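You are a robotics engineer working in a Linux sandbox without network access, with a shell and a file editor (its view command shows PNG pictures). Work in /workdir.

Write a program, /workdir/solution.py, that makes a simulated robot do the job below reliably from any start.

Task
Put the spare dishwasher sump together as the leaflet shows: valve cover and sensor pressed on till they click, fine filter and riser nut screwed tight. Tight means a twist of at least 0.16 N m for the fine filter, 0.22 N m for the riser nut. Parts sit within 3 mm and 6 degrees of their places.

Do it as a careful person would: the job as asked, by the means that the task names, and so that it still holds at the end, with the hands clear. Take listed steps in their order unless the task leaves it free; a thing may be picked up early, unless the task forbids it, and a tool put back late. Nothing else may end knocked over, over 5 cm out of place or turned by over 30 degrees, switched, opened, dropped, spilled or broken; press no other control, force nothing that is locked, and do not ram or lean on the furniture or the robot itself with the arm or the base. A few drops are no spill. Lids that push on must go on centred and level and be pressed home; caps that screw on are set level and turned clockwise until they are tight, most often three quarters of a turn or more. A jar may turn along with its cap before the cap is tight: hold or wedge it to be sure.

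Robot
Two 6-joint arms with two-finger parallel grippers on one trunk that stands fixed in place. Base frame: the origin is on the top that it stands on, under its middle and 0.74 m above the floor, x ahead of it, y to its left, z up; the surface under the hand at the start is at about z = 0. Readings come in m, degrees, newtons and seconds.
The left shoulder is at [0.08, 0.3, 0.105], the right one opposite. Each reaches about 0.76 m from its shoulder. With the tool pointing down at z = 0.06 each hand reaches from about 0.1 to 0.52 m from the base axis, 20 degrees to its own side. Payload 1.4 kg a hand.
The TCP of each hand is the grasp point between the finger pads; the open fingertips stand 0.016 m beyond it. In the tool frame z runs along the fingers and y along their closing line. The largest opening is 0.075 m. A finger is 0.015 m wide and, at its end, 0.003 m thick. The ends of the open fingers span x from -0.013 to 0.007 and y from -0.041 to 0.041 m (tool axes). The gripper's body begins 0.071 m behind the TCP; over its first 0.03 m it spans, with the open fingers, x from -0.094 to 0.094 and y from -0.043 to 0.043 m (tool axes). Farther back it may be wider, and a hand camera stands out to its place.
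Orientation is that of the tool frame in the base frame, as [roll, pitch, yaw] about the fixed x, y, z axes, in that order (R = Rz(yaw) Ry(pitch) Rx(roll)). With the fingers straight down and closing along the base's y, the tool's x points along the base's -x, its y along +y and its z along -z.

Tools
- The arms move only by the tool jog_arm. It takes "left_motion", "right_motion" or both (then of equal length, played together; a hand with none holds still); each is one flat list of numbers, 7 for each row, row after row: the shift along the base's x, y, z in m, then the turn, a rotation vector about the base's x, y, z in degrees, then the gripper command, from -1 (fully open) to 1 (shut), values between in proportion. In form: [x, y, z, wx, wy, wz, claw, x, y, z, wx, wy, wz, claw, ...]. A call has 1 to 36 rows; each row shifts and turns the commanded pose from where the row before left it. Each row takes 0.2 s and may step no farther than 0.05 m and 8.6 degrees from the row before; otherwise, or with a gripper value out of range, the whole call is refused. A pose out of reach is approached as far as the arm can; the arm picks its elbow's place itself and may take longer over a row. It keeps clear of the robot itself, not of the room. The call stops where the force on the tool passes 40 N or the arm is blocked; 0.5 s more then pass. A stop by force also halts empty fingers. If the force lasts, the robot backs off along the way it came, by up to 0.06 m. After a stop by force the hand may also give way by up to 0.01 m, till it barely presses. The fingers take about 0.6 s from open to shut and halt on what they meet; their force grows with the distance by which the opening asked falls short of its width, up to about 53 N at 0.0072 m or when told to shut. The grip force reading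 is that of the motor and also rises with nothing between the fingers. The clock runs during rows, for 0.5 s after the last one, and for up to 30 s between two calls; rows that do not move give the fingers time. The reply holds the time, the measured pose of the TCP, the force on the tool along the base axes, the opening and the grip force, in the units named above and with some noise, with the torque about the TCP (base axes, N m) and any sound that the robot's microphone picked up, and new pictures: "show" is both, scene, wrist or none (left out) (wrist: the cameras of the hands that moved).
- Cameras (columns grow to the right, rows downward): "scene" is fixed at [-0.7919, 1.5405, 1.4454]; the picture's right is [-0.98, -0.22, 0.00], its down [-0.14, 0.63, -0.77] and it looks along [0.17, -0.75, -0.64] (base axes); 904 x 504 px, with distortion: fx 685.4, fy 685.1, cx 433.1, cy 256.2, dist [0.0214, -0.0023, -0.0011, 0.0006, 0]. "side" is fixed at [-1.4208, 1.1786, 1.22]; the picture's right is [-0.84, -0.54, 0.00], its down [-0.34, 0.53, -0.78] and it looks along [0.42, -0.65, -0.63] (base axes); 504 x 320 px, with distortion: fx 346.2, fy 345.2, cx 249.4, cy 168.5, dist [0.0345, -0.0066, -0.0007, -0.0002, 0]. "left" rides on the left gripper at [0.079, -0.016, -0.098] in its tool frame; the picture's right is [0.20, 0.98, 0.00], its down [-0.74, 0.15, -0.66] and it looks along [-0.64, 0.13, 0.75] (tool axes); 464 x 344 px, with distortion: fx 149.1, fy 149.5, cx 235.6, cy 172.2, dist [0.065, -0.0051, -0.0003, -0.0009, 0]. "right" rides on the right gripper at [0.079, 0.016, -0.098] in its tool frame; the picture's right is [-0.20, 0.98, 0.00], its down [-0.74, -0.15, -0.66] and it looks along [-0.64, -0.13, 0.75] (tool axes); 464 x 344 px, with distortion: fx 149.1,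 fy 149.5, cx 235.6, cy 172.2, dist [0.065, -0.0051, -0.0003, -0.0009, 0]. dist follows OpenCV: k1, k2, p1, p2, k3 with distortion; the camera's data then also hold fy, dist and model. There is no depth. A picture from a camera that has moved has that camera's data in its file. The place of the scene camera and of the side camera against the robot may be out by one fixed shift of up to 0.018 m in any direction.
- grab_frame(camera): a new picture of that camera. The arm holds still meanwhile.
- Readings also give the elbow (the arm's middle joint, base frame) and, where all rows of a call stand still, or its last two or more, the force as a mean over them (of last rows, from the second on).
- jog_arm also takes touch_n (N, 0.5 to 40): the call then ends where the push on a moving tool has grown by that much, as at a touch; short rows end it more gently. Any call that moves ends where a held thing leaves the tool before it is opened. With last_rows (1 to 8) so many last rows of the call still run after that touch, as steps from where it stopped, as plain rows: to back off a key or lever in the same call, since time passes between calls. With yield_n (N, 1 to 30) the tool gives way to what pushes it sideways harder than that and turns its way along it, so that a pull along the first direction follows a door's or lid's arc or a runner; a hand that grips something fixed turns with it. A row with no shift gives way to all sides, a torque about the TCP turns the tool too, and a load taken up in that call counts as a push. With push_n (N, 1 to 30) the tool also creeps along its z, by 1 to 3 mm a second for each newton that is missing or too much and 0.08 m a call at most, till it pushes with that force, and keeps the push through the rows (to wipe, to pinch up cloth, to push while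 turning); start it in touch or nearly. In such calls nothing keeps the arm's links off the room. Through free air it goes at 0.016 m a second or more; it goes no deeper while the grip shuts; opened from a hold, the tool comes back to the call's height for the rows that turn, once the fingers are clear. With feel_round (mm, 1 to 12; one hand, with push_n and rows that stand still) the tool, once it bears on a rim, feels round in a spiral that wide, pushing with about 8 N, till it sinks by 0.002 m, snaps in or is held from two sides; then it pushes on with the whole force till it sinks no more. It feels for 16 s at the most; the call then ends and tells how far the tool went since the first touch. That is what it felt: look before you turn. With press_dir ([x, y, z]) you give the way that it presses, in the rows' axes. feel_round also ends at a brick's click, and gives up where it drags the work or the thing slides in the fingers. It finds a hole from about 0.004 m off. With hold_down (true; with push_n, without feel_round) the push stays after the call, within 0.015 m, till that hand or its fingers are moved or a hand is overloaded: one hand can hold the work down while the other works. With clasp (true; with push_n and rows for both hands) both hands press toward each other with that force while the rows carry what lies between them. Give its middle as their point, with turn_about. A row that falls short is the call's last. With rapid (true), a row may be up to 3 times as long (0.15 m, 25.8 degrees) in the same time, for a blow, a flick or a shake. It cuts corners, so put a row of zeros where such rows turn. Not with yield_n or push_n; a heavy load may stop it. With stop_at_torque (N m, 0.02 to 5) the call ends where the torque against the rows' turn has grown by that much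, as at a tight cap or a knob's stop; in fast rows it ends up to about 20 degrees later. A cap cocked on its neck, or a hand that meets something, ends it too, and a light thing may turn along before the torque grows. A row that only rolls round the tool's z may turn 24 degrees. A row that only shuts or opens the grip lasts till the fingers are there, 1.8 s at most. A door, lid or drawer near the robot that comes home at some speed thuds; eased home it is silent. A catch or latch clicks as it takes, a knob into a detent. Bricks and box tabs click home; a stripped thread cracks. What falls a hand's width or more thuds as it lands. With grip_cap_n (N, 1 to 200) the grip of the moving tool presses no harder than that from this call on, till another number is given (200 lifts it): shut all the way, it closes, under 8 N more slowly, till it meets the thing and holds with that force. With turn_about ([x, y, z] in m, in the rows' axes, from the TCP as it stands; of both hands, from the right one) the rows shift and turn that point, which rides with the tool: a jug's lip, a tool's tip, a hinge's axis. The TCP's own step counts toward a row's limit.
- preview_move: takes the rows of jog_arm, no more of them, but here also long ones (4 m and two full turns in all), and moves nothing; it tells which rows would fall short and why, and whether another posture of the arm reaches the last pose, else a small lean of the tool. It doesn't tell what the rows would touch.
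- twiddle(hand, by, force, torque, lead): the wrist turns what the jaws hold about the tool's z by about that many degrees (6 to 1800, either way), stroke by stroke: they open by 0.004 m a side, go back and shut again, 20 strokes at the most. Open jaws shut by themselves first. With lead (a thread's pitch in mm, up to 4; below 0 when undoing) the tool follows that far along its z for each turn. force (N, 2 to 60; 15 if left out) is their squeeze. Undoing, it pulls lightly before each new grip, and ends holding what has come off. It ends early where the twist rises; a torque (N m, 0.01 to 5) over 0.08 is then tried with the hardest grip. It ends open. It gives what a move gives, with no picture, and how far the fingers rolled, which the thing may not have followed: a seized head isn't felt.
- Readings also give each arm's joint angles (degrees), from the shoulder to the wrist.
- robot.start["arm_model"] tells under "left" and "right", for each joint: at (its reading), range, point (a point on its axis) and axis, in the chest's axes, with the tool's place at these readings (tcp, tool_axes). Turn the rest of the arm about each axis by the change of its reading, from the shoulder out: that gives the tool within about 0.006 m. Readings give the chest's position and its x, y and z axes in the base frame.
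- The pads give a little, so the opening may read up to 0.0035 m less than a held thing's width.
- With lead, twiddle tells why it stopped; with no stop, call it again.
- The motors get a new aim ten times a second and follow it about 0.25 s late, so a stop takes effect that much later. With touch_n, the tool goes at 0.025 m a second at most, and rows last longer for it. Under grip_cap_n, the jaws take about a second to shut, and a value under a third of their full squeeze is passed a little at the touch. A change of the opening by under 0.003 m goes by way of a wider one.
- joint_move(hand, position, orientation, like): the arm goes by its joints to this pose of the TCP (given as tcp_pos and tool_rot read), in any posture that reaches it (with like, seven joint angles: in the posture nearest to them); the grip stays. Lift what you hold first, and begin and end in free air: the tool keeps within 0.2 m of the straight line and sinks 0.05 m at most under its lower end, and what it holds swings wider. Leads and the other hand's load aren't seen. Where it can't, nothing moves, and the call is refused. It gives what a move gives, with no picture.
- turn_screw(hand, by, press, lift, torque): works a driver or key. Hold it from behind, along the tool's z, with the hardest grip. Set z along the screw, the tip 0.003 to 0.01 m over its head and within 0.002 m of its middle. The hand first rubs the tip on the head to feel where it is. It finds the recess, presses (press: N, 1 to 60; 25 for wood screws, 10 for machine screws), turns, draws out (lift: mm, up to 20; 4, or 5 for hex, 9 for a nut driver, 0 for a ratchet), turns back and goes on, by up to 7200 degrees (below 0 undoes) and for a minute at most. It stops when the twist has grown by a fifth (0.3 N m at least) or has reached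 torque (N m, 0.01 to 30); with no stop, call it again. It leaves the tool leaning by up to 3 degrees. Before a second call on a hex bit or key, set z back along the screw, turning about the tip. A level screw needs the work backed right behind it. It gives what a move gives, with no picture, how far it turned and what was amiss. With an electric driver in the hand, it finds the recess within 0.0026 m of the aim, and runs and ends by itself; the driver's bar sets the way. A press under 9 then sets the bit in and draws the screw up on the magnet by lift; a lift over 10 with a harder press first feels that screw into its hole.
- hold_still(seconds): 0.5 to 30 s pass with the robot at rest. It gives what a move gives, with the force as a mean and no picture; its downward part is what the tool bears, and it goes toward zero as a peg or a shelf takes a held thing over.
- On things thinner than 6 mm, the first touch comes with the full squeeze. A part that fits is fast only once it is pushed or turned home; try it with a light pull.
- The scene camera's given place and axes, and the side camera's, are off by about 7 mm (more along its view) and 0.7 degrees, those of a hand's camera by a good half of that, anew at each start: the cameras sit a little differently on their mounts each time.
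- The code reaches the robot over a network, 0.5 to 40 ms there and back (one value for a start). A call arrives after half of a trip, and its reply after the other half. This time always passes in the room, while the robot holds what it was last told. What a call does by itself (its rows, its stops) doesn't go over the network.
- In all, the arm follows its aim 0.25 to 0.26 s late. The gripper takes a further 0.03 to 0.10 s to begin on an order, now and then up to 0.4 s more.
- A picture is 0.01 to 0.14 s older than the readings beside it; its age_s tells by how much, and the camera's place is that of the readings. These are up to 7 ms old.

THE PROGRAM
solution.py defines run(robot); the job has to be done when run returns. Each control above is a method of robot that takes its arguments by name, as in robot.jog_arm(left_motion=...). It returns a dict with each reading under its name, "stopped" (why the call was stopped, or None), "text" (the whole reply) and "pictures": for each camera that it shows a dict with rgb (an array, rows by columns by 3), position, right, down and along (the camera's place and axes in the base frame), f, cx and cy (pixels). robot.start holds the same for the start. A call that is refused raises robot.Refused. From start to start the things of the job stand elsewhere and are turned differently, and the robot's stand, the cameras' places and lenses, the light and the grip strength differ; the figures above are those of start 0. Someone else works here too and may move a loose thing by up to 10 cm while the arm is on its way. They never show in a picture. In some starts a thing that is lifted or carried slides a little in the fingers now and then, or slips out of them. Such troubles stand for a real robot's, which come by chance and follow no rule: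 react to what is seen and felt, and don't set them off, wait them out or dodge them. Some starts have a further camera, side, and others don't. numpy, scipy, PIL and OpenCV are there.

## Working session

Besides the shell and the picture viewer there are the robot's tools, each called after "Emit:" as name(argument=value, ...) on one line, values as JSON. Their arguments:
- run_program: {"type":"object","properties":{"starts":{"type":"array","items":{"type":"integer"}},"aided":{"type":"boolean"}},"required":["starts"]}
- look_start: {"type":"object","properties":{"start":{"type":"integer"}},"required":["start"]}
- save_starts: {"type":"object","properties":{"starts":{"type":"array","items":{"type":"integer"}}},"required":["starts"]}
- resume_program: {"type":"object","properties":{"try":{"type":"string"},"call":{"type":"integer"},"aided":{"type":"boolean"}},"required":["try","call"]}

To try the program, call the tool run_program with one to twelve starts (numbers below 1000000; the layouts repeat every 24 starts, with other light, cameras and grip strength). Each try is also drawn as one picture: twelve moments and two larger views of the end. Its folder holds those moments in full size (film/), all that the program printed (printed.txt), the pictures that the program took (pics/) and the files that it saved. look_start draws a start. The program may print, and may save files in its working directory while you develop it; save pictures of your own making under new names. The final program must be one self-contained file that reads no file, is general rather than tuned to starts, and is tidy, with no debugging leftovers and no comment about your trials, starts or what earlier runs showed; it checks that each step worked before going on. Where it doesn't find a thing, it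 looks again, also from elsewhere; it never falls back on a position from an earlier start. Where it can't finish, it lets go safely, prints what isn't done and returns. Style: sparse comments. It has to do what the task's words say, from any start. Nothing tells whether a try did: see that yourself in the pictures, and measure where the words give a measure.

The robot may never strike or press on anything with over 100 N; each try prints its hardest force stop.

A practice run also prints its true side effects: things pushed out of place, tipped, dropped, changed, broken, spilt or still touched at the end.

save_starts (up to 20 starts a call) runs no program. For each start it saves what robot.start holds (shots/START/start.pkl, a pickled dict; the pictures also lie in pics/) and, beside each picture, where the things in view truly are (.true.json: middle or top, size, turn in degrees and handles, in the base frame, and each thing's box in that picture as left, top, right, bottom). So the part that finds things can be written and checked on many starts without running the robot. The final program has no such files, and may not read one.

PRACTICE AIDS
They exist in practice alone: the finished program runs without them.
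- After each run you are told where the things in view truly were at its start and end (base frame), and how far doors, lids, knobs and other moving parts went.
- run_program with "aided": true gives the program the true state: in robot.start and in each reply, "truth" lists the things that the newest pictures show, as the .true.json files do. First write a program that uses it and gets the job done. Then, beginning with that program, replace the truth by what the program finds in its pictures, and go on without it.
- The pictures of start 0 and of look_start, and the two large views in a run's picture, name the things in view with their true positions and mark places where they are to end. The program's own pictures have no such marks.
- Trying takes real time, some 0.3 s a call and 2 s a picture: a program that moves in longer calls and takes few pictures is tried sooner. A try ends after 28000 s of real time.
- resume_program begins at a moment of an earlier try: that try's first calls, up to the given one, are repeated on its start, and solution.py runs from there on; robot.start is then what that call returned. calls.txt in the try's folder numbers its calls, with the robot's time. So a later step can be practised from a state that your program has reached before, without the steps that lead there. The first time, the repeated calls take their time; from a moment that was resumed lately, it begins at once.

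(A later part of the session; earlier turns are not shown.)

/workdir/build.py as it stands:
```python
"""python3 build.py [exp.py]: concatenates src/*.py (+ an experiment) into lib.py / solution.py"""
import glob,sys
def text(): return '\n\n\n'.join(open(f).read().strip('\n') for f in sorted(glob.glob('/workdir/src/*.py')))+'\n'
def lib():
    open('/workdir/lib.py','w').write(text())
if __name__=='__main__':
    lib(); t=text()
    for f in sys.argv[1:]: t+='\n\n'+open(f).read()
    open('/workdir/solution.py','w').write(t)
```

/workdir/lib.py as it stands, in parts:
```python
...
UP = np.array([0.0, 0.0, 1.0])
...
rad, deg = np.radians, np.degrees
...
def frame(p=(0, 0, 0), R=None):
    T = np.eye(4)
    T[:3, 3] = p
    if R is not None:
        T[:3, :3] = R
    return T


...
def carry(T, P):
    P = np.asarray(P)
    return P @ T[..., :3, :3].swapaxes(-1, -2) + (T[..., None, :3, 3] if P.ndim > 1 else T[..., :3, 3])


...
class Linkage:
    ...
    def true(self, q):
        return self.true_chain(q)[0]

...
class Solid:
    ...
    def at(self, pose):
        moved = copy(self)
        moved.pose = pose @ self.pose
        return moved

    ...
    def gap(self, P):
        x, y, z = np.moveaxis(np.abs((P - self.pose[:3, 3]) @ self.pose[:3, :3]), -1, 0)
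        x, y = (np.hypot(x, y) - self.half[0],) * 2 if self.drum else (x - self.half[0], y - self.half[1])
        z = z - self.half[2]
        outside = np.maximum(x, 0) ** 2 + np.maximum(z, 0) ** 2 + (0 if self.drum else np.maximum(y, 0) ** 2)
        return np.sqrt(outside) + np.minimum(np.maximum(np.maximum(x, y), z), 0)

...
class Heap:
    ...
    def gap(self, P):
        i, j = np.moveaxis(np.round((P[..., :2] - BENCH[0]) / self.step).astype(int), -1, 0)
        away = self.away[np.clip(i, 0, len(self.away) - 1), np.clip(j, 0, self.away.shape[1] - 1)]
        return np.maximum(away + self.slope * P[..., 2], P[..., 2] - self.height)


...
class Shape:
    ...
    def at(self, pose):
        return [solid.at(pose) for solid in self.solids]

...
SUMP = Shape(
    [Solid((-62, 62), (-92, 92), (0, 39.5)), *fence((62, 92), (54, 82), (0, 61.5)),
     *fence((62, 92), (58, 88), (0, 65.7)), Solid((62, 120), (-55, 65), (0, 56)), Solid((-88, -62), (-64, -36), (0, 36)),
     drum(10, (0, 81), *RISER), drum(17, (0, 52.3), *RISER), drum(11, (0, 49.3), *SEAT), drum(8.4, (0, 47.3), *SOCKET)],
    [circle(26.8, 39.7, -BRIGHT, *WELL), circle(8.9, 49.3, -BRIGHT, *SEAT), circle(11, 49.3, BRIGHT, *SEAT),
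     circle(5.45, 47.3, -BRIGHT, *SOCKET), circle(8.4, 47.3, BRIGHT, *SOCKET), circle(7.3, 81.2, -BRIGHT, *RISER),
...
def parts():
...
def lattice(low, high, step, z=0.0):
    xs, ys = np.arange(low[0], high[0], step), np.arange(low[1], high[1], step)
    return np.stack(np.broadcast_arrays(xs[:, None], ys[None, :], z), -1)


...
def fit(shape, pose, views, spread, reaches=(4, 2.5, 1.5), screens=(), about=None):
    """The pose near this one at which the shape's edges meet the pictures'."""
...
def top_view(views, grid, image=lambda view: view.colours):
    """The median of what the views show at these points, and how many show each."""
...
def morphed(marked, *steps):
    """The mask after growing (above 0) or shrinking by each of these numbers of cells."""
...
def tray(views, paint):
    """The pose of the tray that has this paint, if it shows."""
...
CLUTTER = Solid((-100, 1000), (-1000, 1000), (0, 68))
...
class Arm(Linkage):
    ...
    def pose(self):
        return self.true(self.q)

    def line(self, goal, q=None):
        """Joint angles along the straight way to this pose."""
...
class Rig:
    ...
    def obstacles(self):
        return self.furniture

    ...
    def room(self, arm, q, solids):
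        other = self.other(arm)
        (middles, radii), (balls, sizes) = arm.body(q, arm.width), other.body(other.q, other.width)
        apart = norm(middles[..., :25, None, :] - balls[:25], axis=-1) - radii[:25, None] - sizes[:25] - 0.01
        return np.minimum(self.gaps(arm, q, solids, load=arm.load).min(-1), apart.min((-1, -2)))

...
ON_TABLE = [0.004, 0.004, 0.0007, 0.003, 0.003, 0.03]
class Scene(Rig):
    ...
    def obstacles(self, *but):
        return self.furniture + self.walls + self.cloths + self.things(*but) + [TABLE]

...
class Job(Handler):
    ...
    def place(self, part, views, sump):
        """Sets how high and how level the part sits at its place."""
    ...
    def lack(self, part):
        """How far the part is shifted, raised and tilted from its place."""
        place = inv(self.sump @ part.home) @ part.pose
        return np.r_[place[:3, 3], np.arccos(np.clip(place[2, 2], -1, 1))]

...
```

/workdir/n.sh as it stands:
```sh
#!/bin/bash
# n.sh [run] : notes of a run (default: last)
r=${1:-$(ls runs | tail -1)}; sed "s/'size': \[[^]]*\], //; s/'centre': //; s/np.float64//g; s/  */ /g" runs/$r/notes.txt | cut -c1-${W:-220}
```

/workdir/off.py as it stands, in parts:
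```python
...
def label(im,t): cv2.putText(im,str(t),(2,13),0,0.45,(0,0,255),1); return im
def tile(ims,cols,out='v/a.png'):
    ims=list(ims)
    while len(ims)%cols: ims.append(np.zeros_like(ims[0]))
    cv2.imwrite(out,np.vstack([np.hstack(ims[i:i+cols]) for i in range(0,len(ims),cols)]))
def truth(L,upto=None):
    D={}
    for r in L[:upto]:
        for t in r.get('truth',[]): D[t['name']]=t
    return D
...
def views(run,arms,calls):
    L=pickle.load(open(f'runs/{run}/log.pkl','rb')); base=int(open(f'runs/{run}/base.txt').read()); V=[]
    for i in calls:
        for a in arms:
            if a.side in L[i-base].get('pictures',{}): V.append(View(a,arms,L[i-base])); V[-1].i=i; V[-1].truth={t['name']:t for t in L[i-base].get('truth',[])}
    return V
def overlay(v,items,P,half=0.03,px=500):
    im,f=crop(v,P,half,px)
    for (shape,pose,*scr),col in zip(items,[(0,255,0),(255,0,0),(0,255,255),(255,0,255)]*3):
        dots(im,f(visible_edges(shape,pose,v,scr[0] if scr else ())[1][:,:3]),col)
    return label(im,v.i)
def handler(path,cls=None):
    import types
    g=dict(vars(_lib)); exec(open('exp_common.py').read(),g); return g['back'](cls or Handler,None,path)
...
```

```bash
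cd /workdir && cat > t15.py <<'E'
from off import *
import lib as _lib
ims=[]
for run,st,calls in (('024_start25',70,(75,81,86)),('024_start27',70,(70,77,82)),('024_start28',68,(68,81))):
    S=handler(f'runs/{run}/state_{st}.pkl',Job); seal=S.parts[0]
    for v in views(run,S.arms,calls):
        sump=fit(SUMP,S.sump,[v],ON_TABLE,(4,2,1.5),seal.shape.at(S.sump@seal.home)).pose; S.place(seal,[v],sump); p=sump@inv(S.sump)@seal.pose
        print(v.i,v.truth['riser seal']['foot_top_z'],1000*S.lack(seal))
        scr=SUMP.at(sump)
        ims.append(overlay(v,[(seal.shape,sump@seal.home,scr),(seal.shape,p,scr)],carry(sump@seal.home,[0,0,0.012]),0.028,370))
tile(ims,4)
E
python3 t15.py
```

```text
75 [0.053, 0.062] [-0.4 -0.6  4.8 43.9]
81 [0.053, 0.062] [-0.6  0.3  4.  48.7]
86 [0.053, 0.062] [ 0.4  0.9  5.8 60.5]
70 [0.053, 0.062] [-0.4  0.9  2.8 30.5]
77 [0.053, 0.062] [-1.1 -0.2  3.6 53.1]
82 [0.053, 0.062] [-0.7  0.4  1.5  8.6]
68 [0.067, 0.093] [ -0.6   0.2  24.1 345.8]
81 [0.053, 0.062] [-1.   0.1  3.2 27.5]
```

View /workdir/v/a.png

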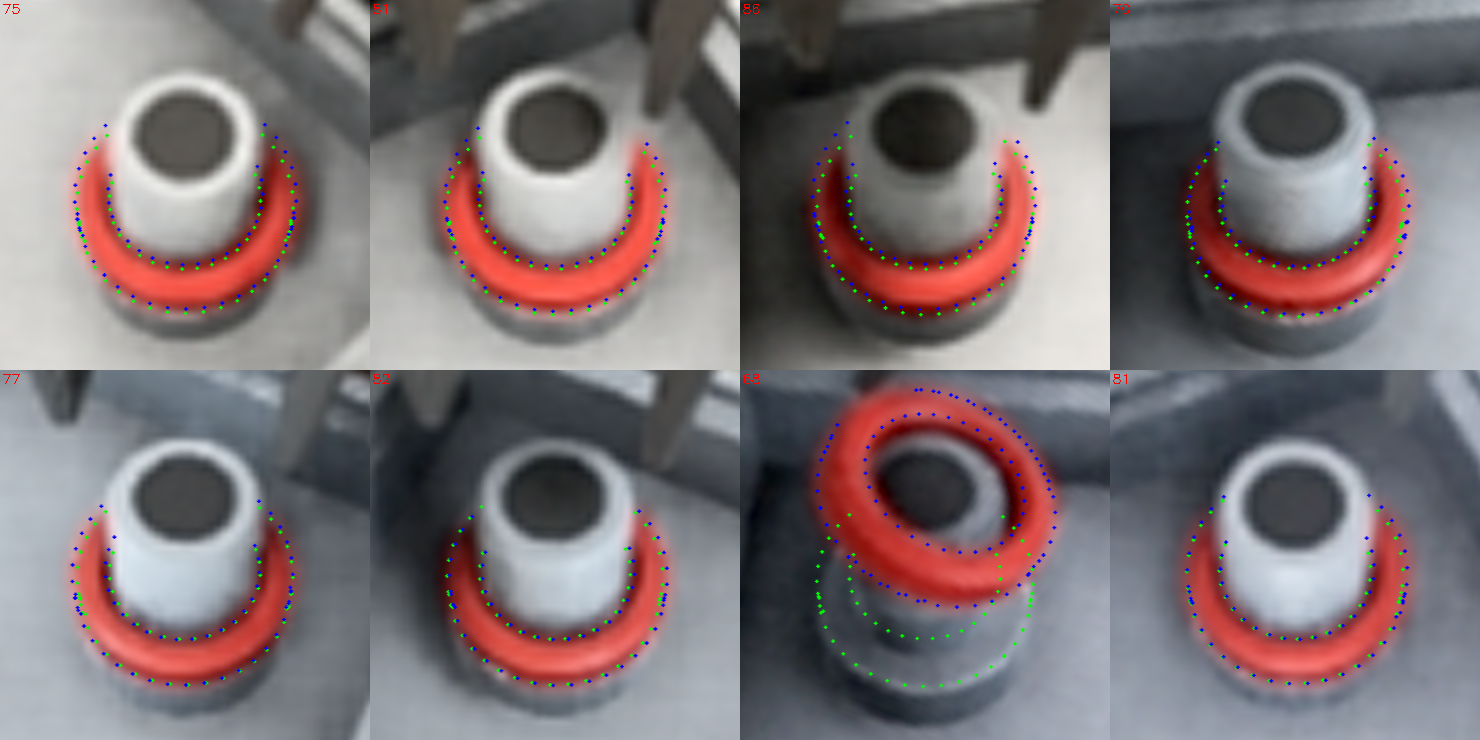

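```bash
cd /workdir && ./n.sh 024_start27 | awk '$1>=142 && $1<=258' | grep -av KEEP | awk '!/peck/ || NR%4==0' | cut -c1-140; cat > t17.py <<'E'
from off import *
S=handler('runs/024_start28/state_112.pkl' if os.path.exists('runs/024_start28/state_112.pkl') else None,Job); p=S.parts[2]
V=views('024_start28',S.arms,range(105,113)); tray=[(s,T) for s,T in S.trays.items()][0]
print(1000*carry(inv(tray[1]),p.middle),(inv(tray[1])@p.pose)[:3,2])
ims=[overlay(v,[(p.shape,p.pose)],p.middle,0.04,370) for v in V]
S=handler('runs/024_start27/state_219.pkl',Job); st=sorted(int(f.split('_')[-1][:-4]) for f in glob.glob('runs/024_start27/state_*.pkl')); print(st)
for v in views('024_start27',S.arms,range(150,219))[-1:]:
    c=S.parts[3]; ims.append(overlay(v,[(SUMP,S.sump)],carry(S.sump,[-0.028,-0.012,0.06]),0.04,370))
tile(ims,4)
E
python3 t17.py
```

```text
142 sump 0.94 [-0.4 -0.3 0.3 -1.3 0.8 -0.1] {[0.256, 0.095, 0.051], 'tilt': 0}
142 place water sensor 0.85 [ 0.1 0.5 -0.8 -5.1 -1. 0. ]
145 hover valve cover 0.98 [-0.2 1.3 -0.1 0. -0. -0. ]
149 down None [-0.4 0.3 -2.8 -5.9 3.8 -1.1]
151 grip 0.0282 34.3 [-0. -0.3 1.1 -5.3 2.2 -1.1]
153 inhand 0.7 [ 0.2 -0.5 -0.2 2.9 -7.8 -0.2] 0.0282
155 inhand 1 [ 0.4 0.1 -1.1 9.7 -11.2 0.3] 0.0282
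155 sump 0.85 [-0. 0.1 0.6 4.7 0. 2.4] {[0.257, 0.141, 0.076], 'tilt': 4}
164 peck [-0.2 0.1 -4.4 6.5 -1.2 0.2] [0.8 1.4 5.3]
168 peck [-0.3 0.2 1.5 -4. 1.5 0.1] [-0.3 2.1 2.5]
172 peck [-0.3 0. 2.4 -0.3 -1.7 -1.6] [-1.4 -2.4 0.9]
176 peck [ 0.6 -0.6 2. -7.6 3. -1.6] [2.7 6. 2. ]
180 peck [-0.3 -0. 2.1 1.3 0.1 0.2] [0.7 2.9 1.8]
184 peck [ 0. -0.2 2. -7.4 1.3 -3.4] [-0.2 2.8 1. ]
188 peck [ 0.3 -0.5 2. 3.1 -1.6 1.9] [0.9 1.7 0.9]
192 peck [-0.5 -0.1 2. -5.9 3.1 0.1] [2.5 2.3 0.9]
196 peck [ 0.6 -0.5 2. 6.6 -3.1 1.9] [1.8 2.6 3.7]
200 peck [-1.8 0.3 1.4 -0.4 0.1 0.2] [0.9 6.3 2.2]
204 peck [ 0.9 -0.6 1.7 3.1 -1.6 1.9] [2.2 2.2 1.7]
208 peck [-0.3 3.1 -4.8 4.5 2.2 0.3] [0.4 1.4 3.5]
212 peck [ 1.1 0.3 -4.4 -2.6 5. 2. ] [-1.5 -3.5 0.8]
216 peck [-1.1 -0.2 -4.8 -5.7 1.5 -1.6] [1. 2.3 3.9]
219 TROUBLE valve cover a part does not go in
223 setdown stopped in row 2 (right hand): the force [-0.9 -1.2 6.8 -7. 3.3 -0.4] valve cover {[0.136, 0.059, 0.01], 'tilt': 4}
232 find valve cover (array([139.3, 58.1, 8. ]), (0.00014971499674481617))
236 find_sump 0.9 [0.2 0.2 0.4 1. 0.5 1.5]
238 hover valve cover 0.97 [ 0.4 -0.7 0.2 -0. 0.1 -0. ]
243 down None [ 0.4 0.7 -2.7 9.2 3.2 -1.2]
245 grip 0.0284 34.5 [ 0.4 -0.3 1.4 -2.7 -2.3 0.4]
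247 inhand 0.56 [ 0.1 0.2 0.1 -0.8 -10.6 -0.1] 0.0284
249 inhand 1 [ 0.3 0.1 -1. -1.9 -36.3 0.1] 0.0284
249 sump 0.96 [ 0.4 0.3 -0.2 -1.8 -0.8 0.5] {[0.254, 0.141, 0.076], 'tilt': 0}
254 peck [-0.1 1.2 0.5 4.5 2.9 1. ] [-0.6 1. 2.6]
258 sump 0.95 [-0.6 -0. -0.3 0. 1. -2.3] {[0.255, 0.141, 0.053], 'tilt': 0}
258 place valve cover 0.97 [ 0.3 -0.2 1.4 -5. -5.1 0. ]
[-91.7  71.8  12.2] [-0.3 -0.9  0.1]
[48, 70, 82, 103, 134, 142, 219, 236, 258, 266, 282, 307, 338, 403, 435, 455, 470, 488]
```

View /workdir/v/a.png

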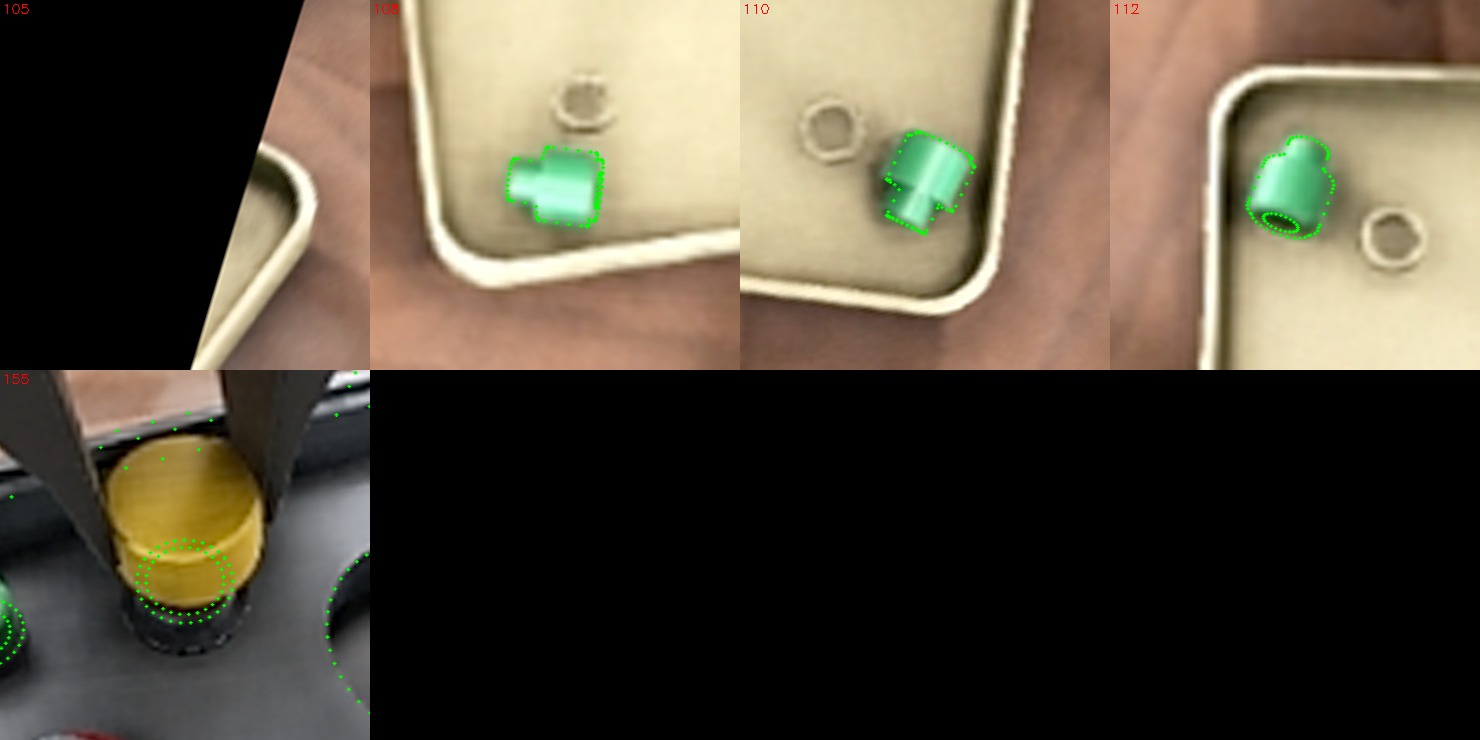

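```bash
cd /workdir && cat > t18.py <<'E'
from off import *
ims=[]
for k,(z,run) in product((0,1),((0.014,'024_start28'),(0.006,'024_start28'))):
    S=handler(f'runs/{run}/state_48.pkl' if os.path.exists(f'runs/{run}/state_48.pkl') else sorted(glob.glob(f'runs/{run}/state_4*.pkl'))[0],Job)
    V=views(run,S.arms,range(10,125)); shape,T=list(S.trays.items())[k]
    g=lattice((-0.125,-0.125),(0.125,0.125),0.00035,z+0.002*k); G=carry(T,g.reshape(-1,3)).reshape(g.shape)
    V=sorted(V,key=lambda v:norm(v.eye-T[:3,3]))[:9]
    im=np.ascontiguousarray(top_view(V,G)[0].clip(0,255).astype(np.uint8)[...,::-1])
    for m in range(-120,121,10):
        i=int((m+125)/0.35); L=12 if m%50==0 else 5
        for c in (40,357): im[i,c:c+L]=(0,0,255); im[c:c+L,i]=(0,0,255)
    m=gap(shape.solids[1:],g*[1,1,0]+UP*0.006)<0; e=m&~morphed(m,-1); e[::2]=0; e[:,::2]=0; im[e]=(0,255,0)
    ims.append(label(im,z))
tile(ims,2)
E
python3 t18.py
```

```text
(no output)
```

View /workdir/v/a.png

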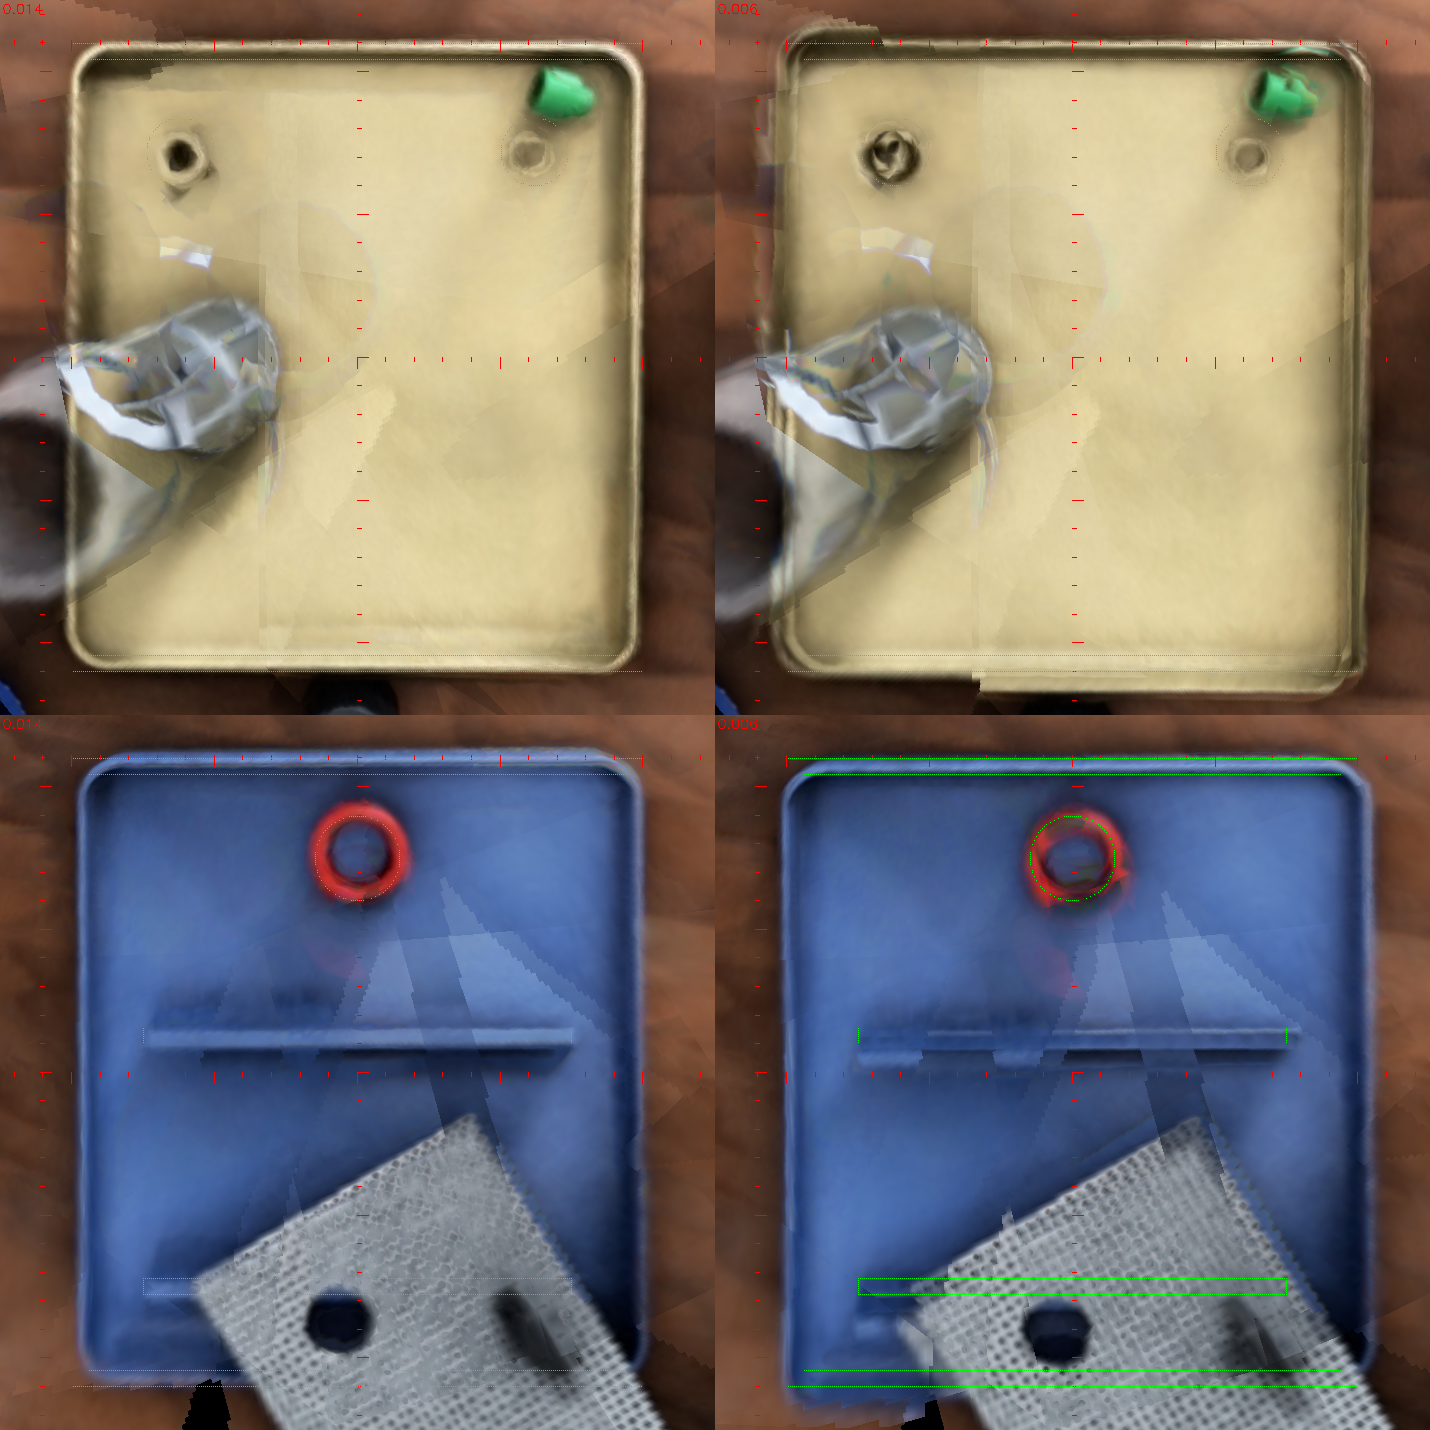

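```bash
cd /workdir && ./n.sh 024_start29 | awk '$1>=307 && $1<=331' | grep -av KEEP | cut -c1-140;  ./n.sh 024_start29 | awk '$1>=88 && $1<=137' | grep -av KEEP | cut -c1-140; cat > t19.py <<'E'
from off import *
S=handler('runs/024_start29/state_330.pkl',Job); arm=S.arms[0]; o=S.arms[1]
print(deg(arm.q),arm.pose[:3,3],deg(o.q),o.pose[:3,3])
sol=S.obstacles()
for h in (0,0.02,0.05,0.08):
    q=arm.line(frame(UP*h)@arm.pose)[-1]; print(h,arm.true(q)[:3,3],deg(q).round(),S.room(arm,q,sol),S.room(arm,q,[]),S.room(arm,q,[CLUTTER]))
E
python3 t19.py
```

```text
307 sump 0.9 [ 0.3 0.2 -0.2 1.3 0.4 2.1] {[0.319, 0.107, 0.073], 'tilt': 0}
307 place riser nut 0.89 [ 0.2 -0.1 0.1 7.1 -8.8 0. ]
309 hover fine filter 0.18 [ 2.8 0.9 -0.1 -0.1 -0.1 -0.1]
315 find fine filter (array([ 298.6, -121.2, 37.8]), (0.001805851956832623))
317 hover fine filter 0.75 [-2.7 1.9 -0.3 -1.3 -0. -0. ]
323 down stopped in row 2 (left hand): the force on the tool changed by as much as was asked; the commanded pose now lies on the row's line,
328 grip 0.0525 57.2 [-0.9 -0.9 -2.2 1.8 -3.7 -1.2]
330 inhand 0.83 [ -0.8 1. 1.2 -20.5 -29.7 0.3] 0.0525
330 TROUBLE fine filter the left arm finds no free way
331 TROUBLE fine filter the left arm finds no free way
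88 sump 0.91 [-0.9 -0.3 0.7 -0.2 1.8 1. ] {[0.269, 0.14, 0.048], 'tilt': 14}
88 place valve ball 1 [-0.1 -0.6 -0.1 2.2 -0.5 -0. ]
91 hover water sensor 0.75 [ 1.3 -0. 0.1 0.1 0.2 -0. ]
95 down None [-0.6 -0.1 -0.8 0.7 -2.2 -0.3]
96 grip 0.0146 34.2 [-0.2 0.3 -0.4 0.7 -2.2 -0.3]
98 inhand 0.63 [ 0.5 0.1 -0.5 -10.2 29.3 0.1] 0.0146
100 inhand 0.57 [ 0.1 0.1 -0. 20.4 21.2 -0.5] 0.0146
100 sump 0.75 [ 0.1 -0.9 0.9 5.8 2.1 0.2] {[0.268, 0.094, 0.066], 'tilt': 1}
106 peck [ -1.1 -1.1 0.4 -11.1 3.1 0.8] [1.2 3. 2.9]
107 peck [-0.7 0.6 0.3 -4.5 1.2 2.1] [1.9 3.1 2.7]
108 peck [-1.6 0.6 0.5 -4.5 1.2 2.1] [-0.7 -1.4 0.9]
109 peck [-0.4 -1.5 0.3 5.5 -1.6 1.5] [1.4 1.6 1.6]
110 peck [ 1. -0.4 1.3 2.6 1. -0. ] [0.1 3. 2.5]
111 peck [ 0.7 -0.5 1.4 2.6 1. -0. ] [0.4 1.1 1. ]
112 peck [ 0. -0.8 0.7 2.6 1. -0. ] [1. 2.2 0.9]
113 peck [ 0.2 0.5 1.3 -4. 2.9 -1.4] [0.2 1. 1.2]
114 peck [-0.4 0.3 1.3 -2.8 0.7 -1.5] [-1.6 -0.7 1.9]
115 peck [ 0.3 -0.2 1.4 -2.8 0.7 -1.5] [0.1 0.8 1.8]
116 peck [ 0.4 0.2 4. 6.7 -3.8 -2.1] [ 0.3 -0.7 -0.3]
119 sump 0.71 [ 0.1 -0.7 1.1 4.5 0.2 2.5] {[0.27, 0.094, 0.052], 'tilt': 0}
119 place water sensor 0.71 [-0.7 0.1 3. -2.6 -1.2 -0. ]
122 hover water sensor 0.9 [-0.7 -1.8 -0.1 -0. 0. -0. ]
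125 down None [ 0.1 1.3 0.3 1.7 -0.2 -0.4]
127 grip 0.0147 34.1 [ 0.4 -0.4 1.8 -8.2 -0.2 2.2]
129 inhand 0.91 [ -1.1 -0.2 0.7 -16.7 -23.7 -0.2] 0.0147
131 inhand 1 [ 0.3 -0.1 0.7 -0.1 26.7 0.1] 0.0146
131 sump 0.93 [ 0.3 0.2 -0.3 -0.7 -0.1 3. ] {[0.271, 0.093, 0.065], 'tilt': 2}
133 peck [ 1. 0.4 -1.6 4.6 -2.6 -5.7] [0.8 0.3 6.9]
134 peck [ 1.2 1. 3.2 8.1 -4.9 -4.4] [1.4 0.7 0.7]
137 sump 0.92 [-0.2 -0.7 0.1 0.9 0.3 -2.8] {[0.27, 0.094, 0.052], 'tilt': 0}
137 place water sensor 0.92 [ 0.9 0.3 0.6 -7.3 3. -0. ]
[ 66.8  46.1  41.2  78.1  87.7 -98.2] [ 0.3 -0.1  0.1] [-26.7 -26.1 106.3  77.7  91.4   3.7] [ 0.2 -0.4  0.2]
0 [ 0.3 -0.1  0.1] [ 67.  46.  41.  78.  88. -98.] 0.023842358349005367 0.0830347985699144 -0.03364500705635902
0.02 [ 0.3 -0.1  0.1] [ 67.  48.  33.  83.  88. -98.] 0.043131228042364585 0.08569928691757144 -0.017745337603617586
0.05 [ 0.3 -0.1  0.1] [ 67.  40.  47.  74.  88. -98.] 0.05340681639917458 0.09735406950598184 -0.008642585477947565
0.08 [ 0.3 -0.1  0.1] [ 67.  46.  36.  81.  88. -98.] 0.046114349969481404 0.08809422451530767 -0.015117457654092573
```

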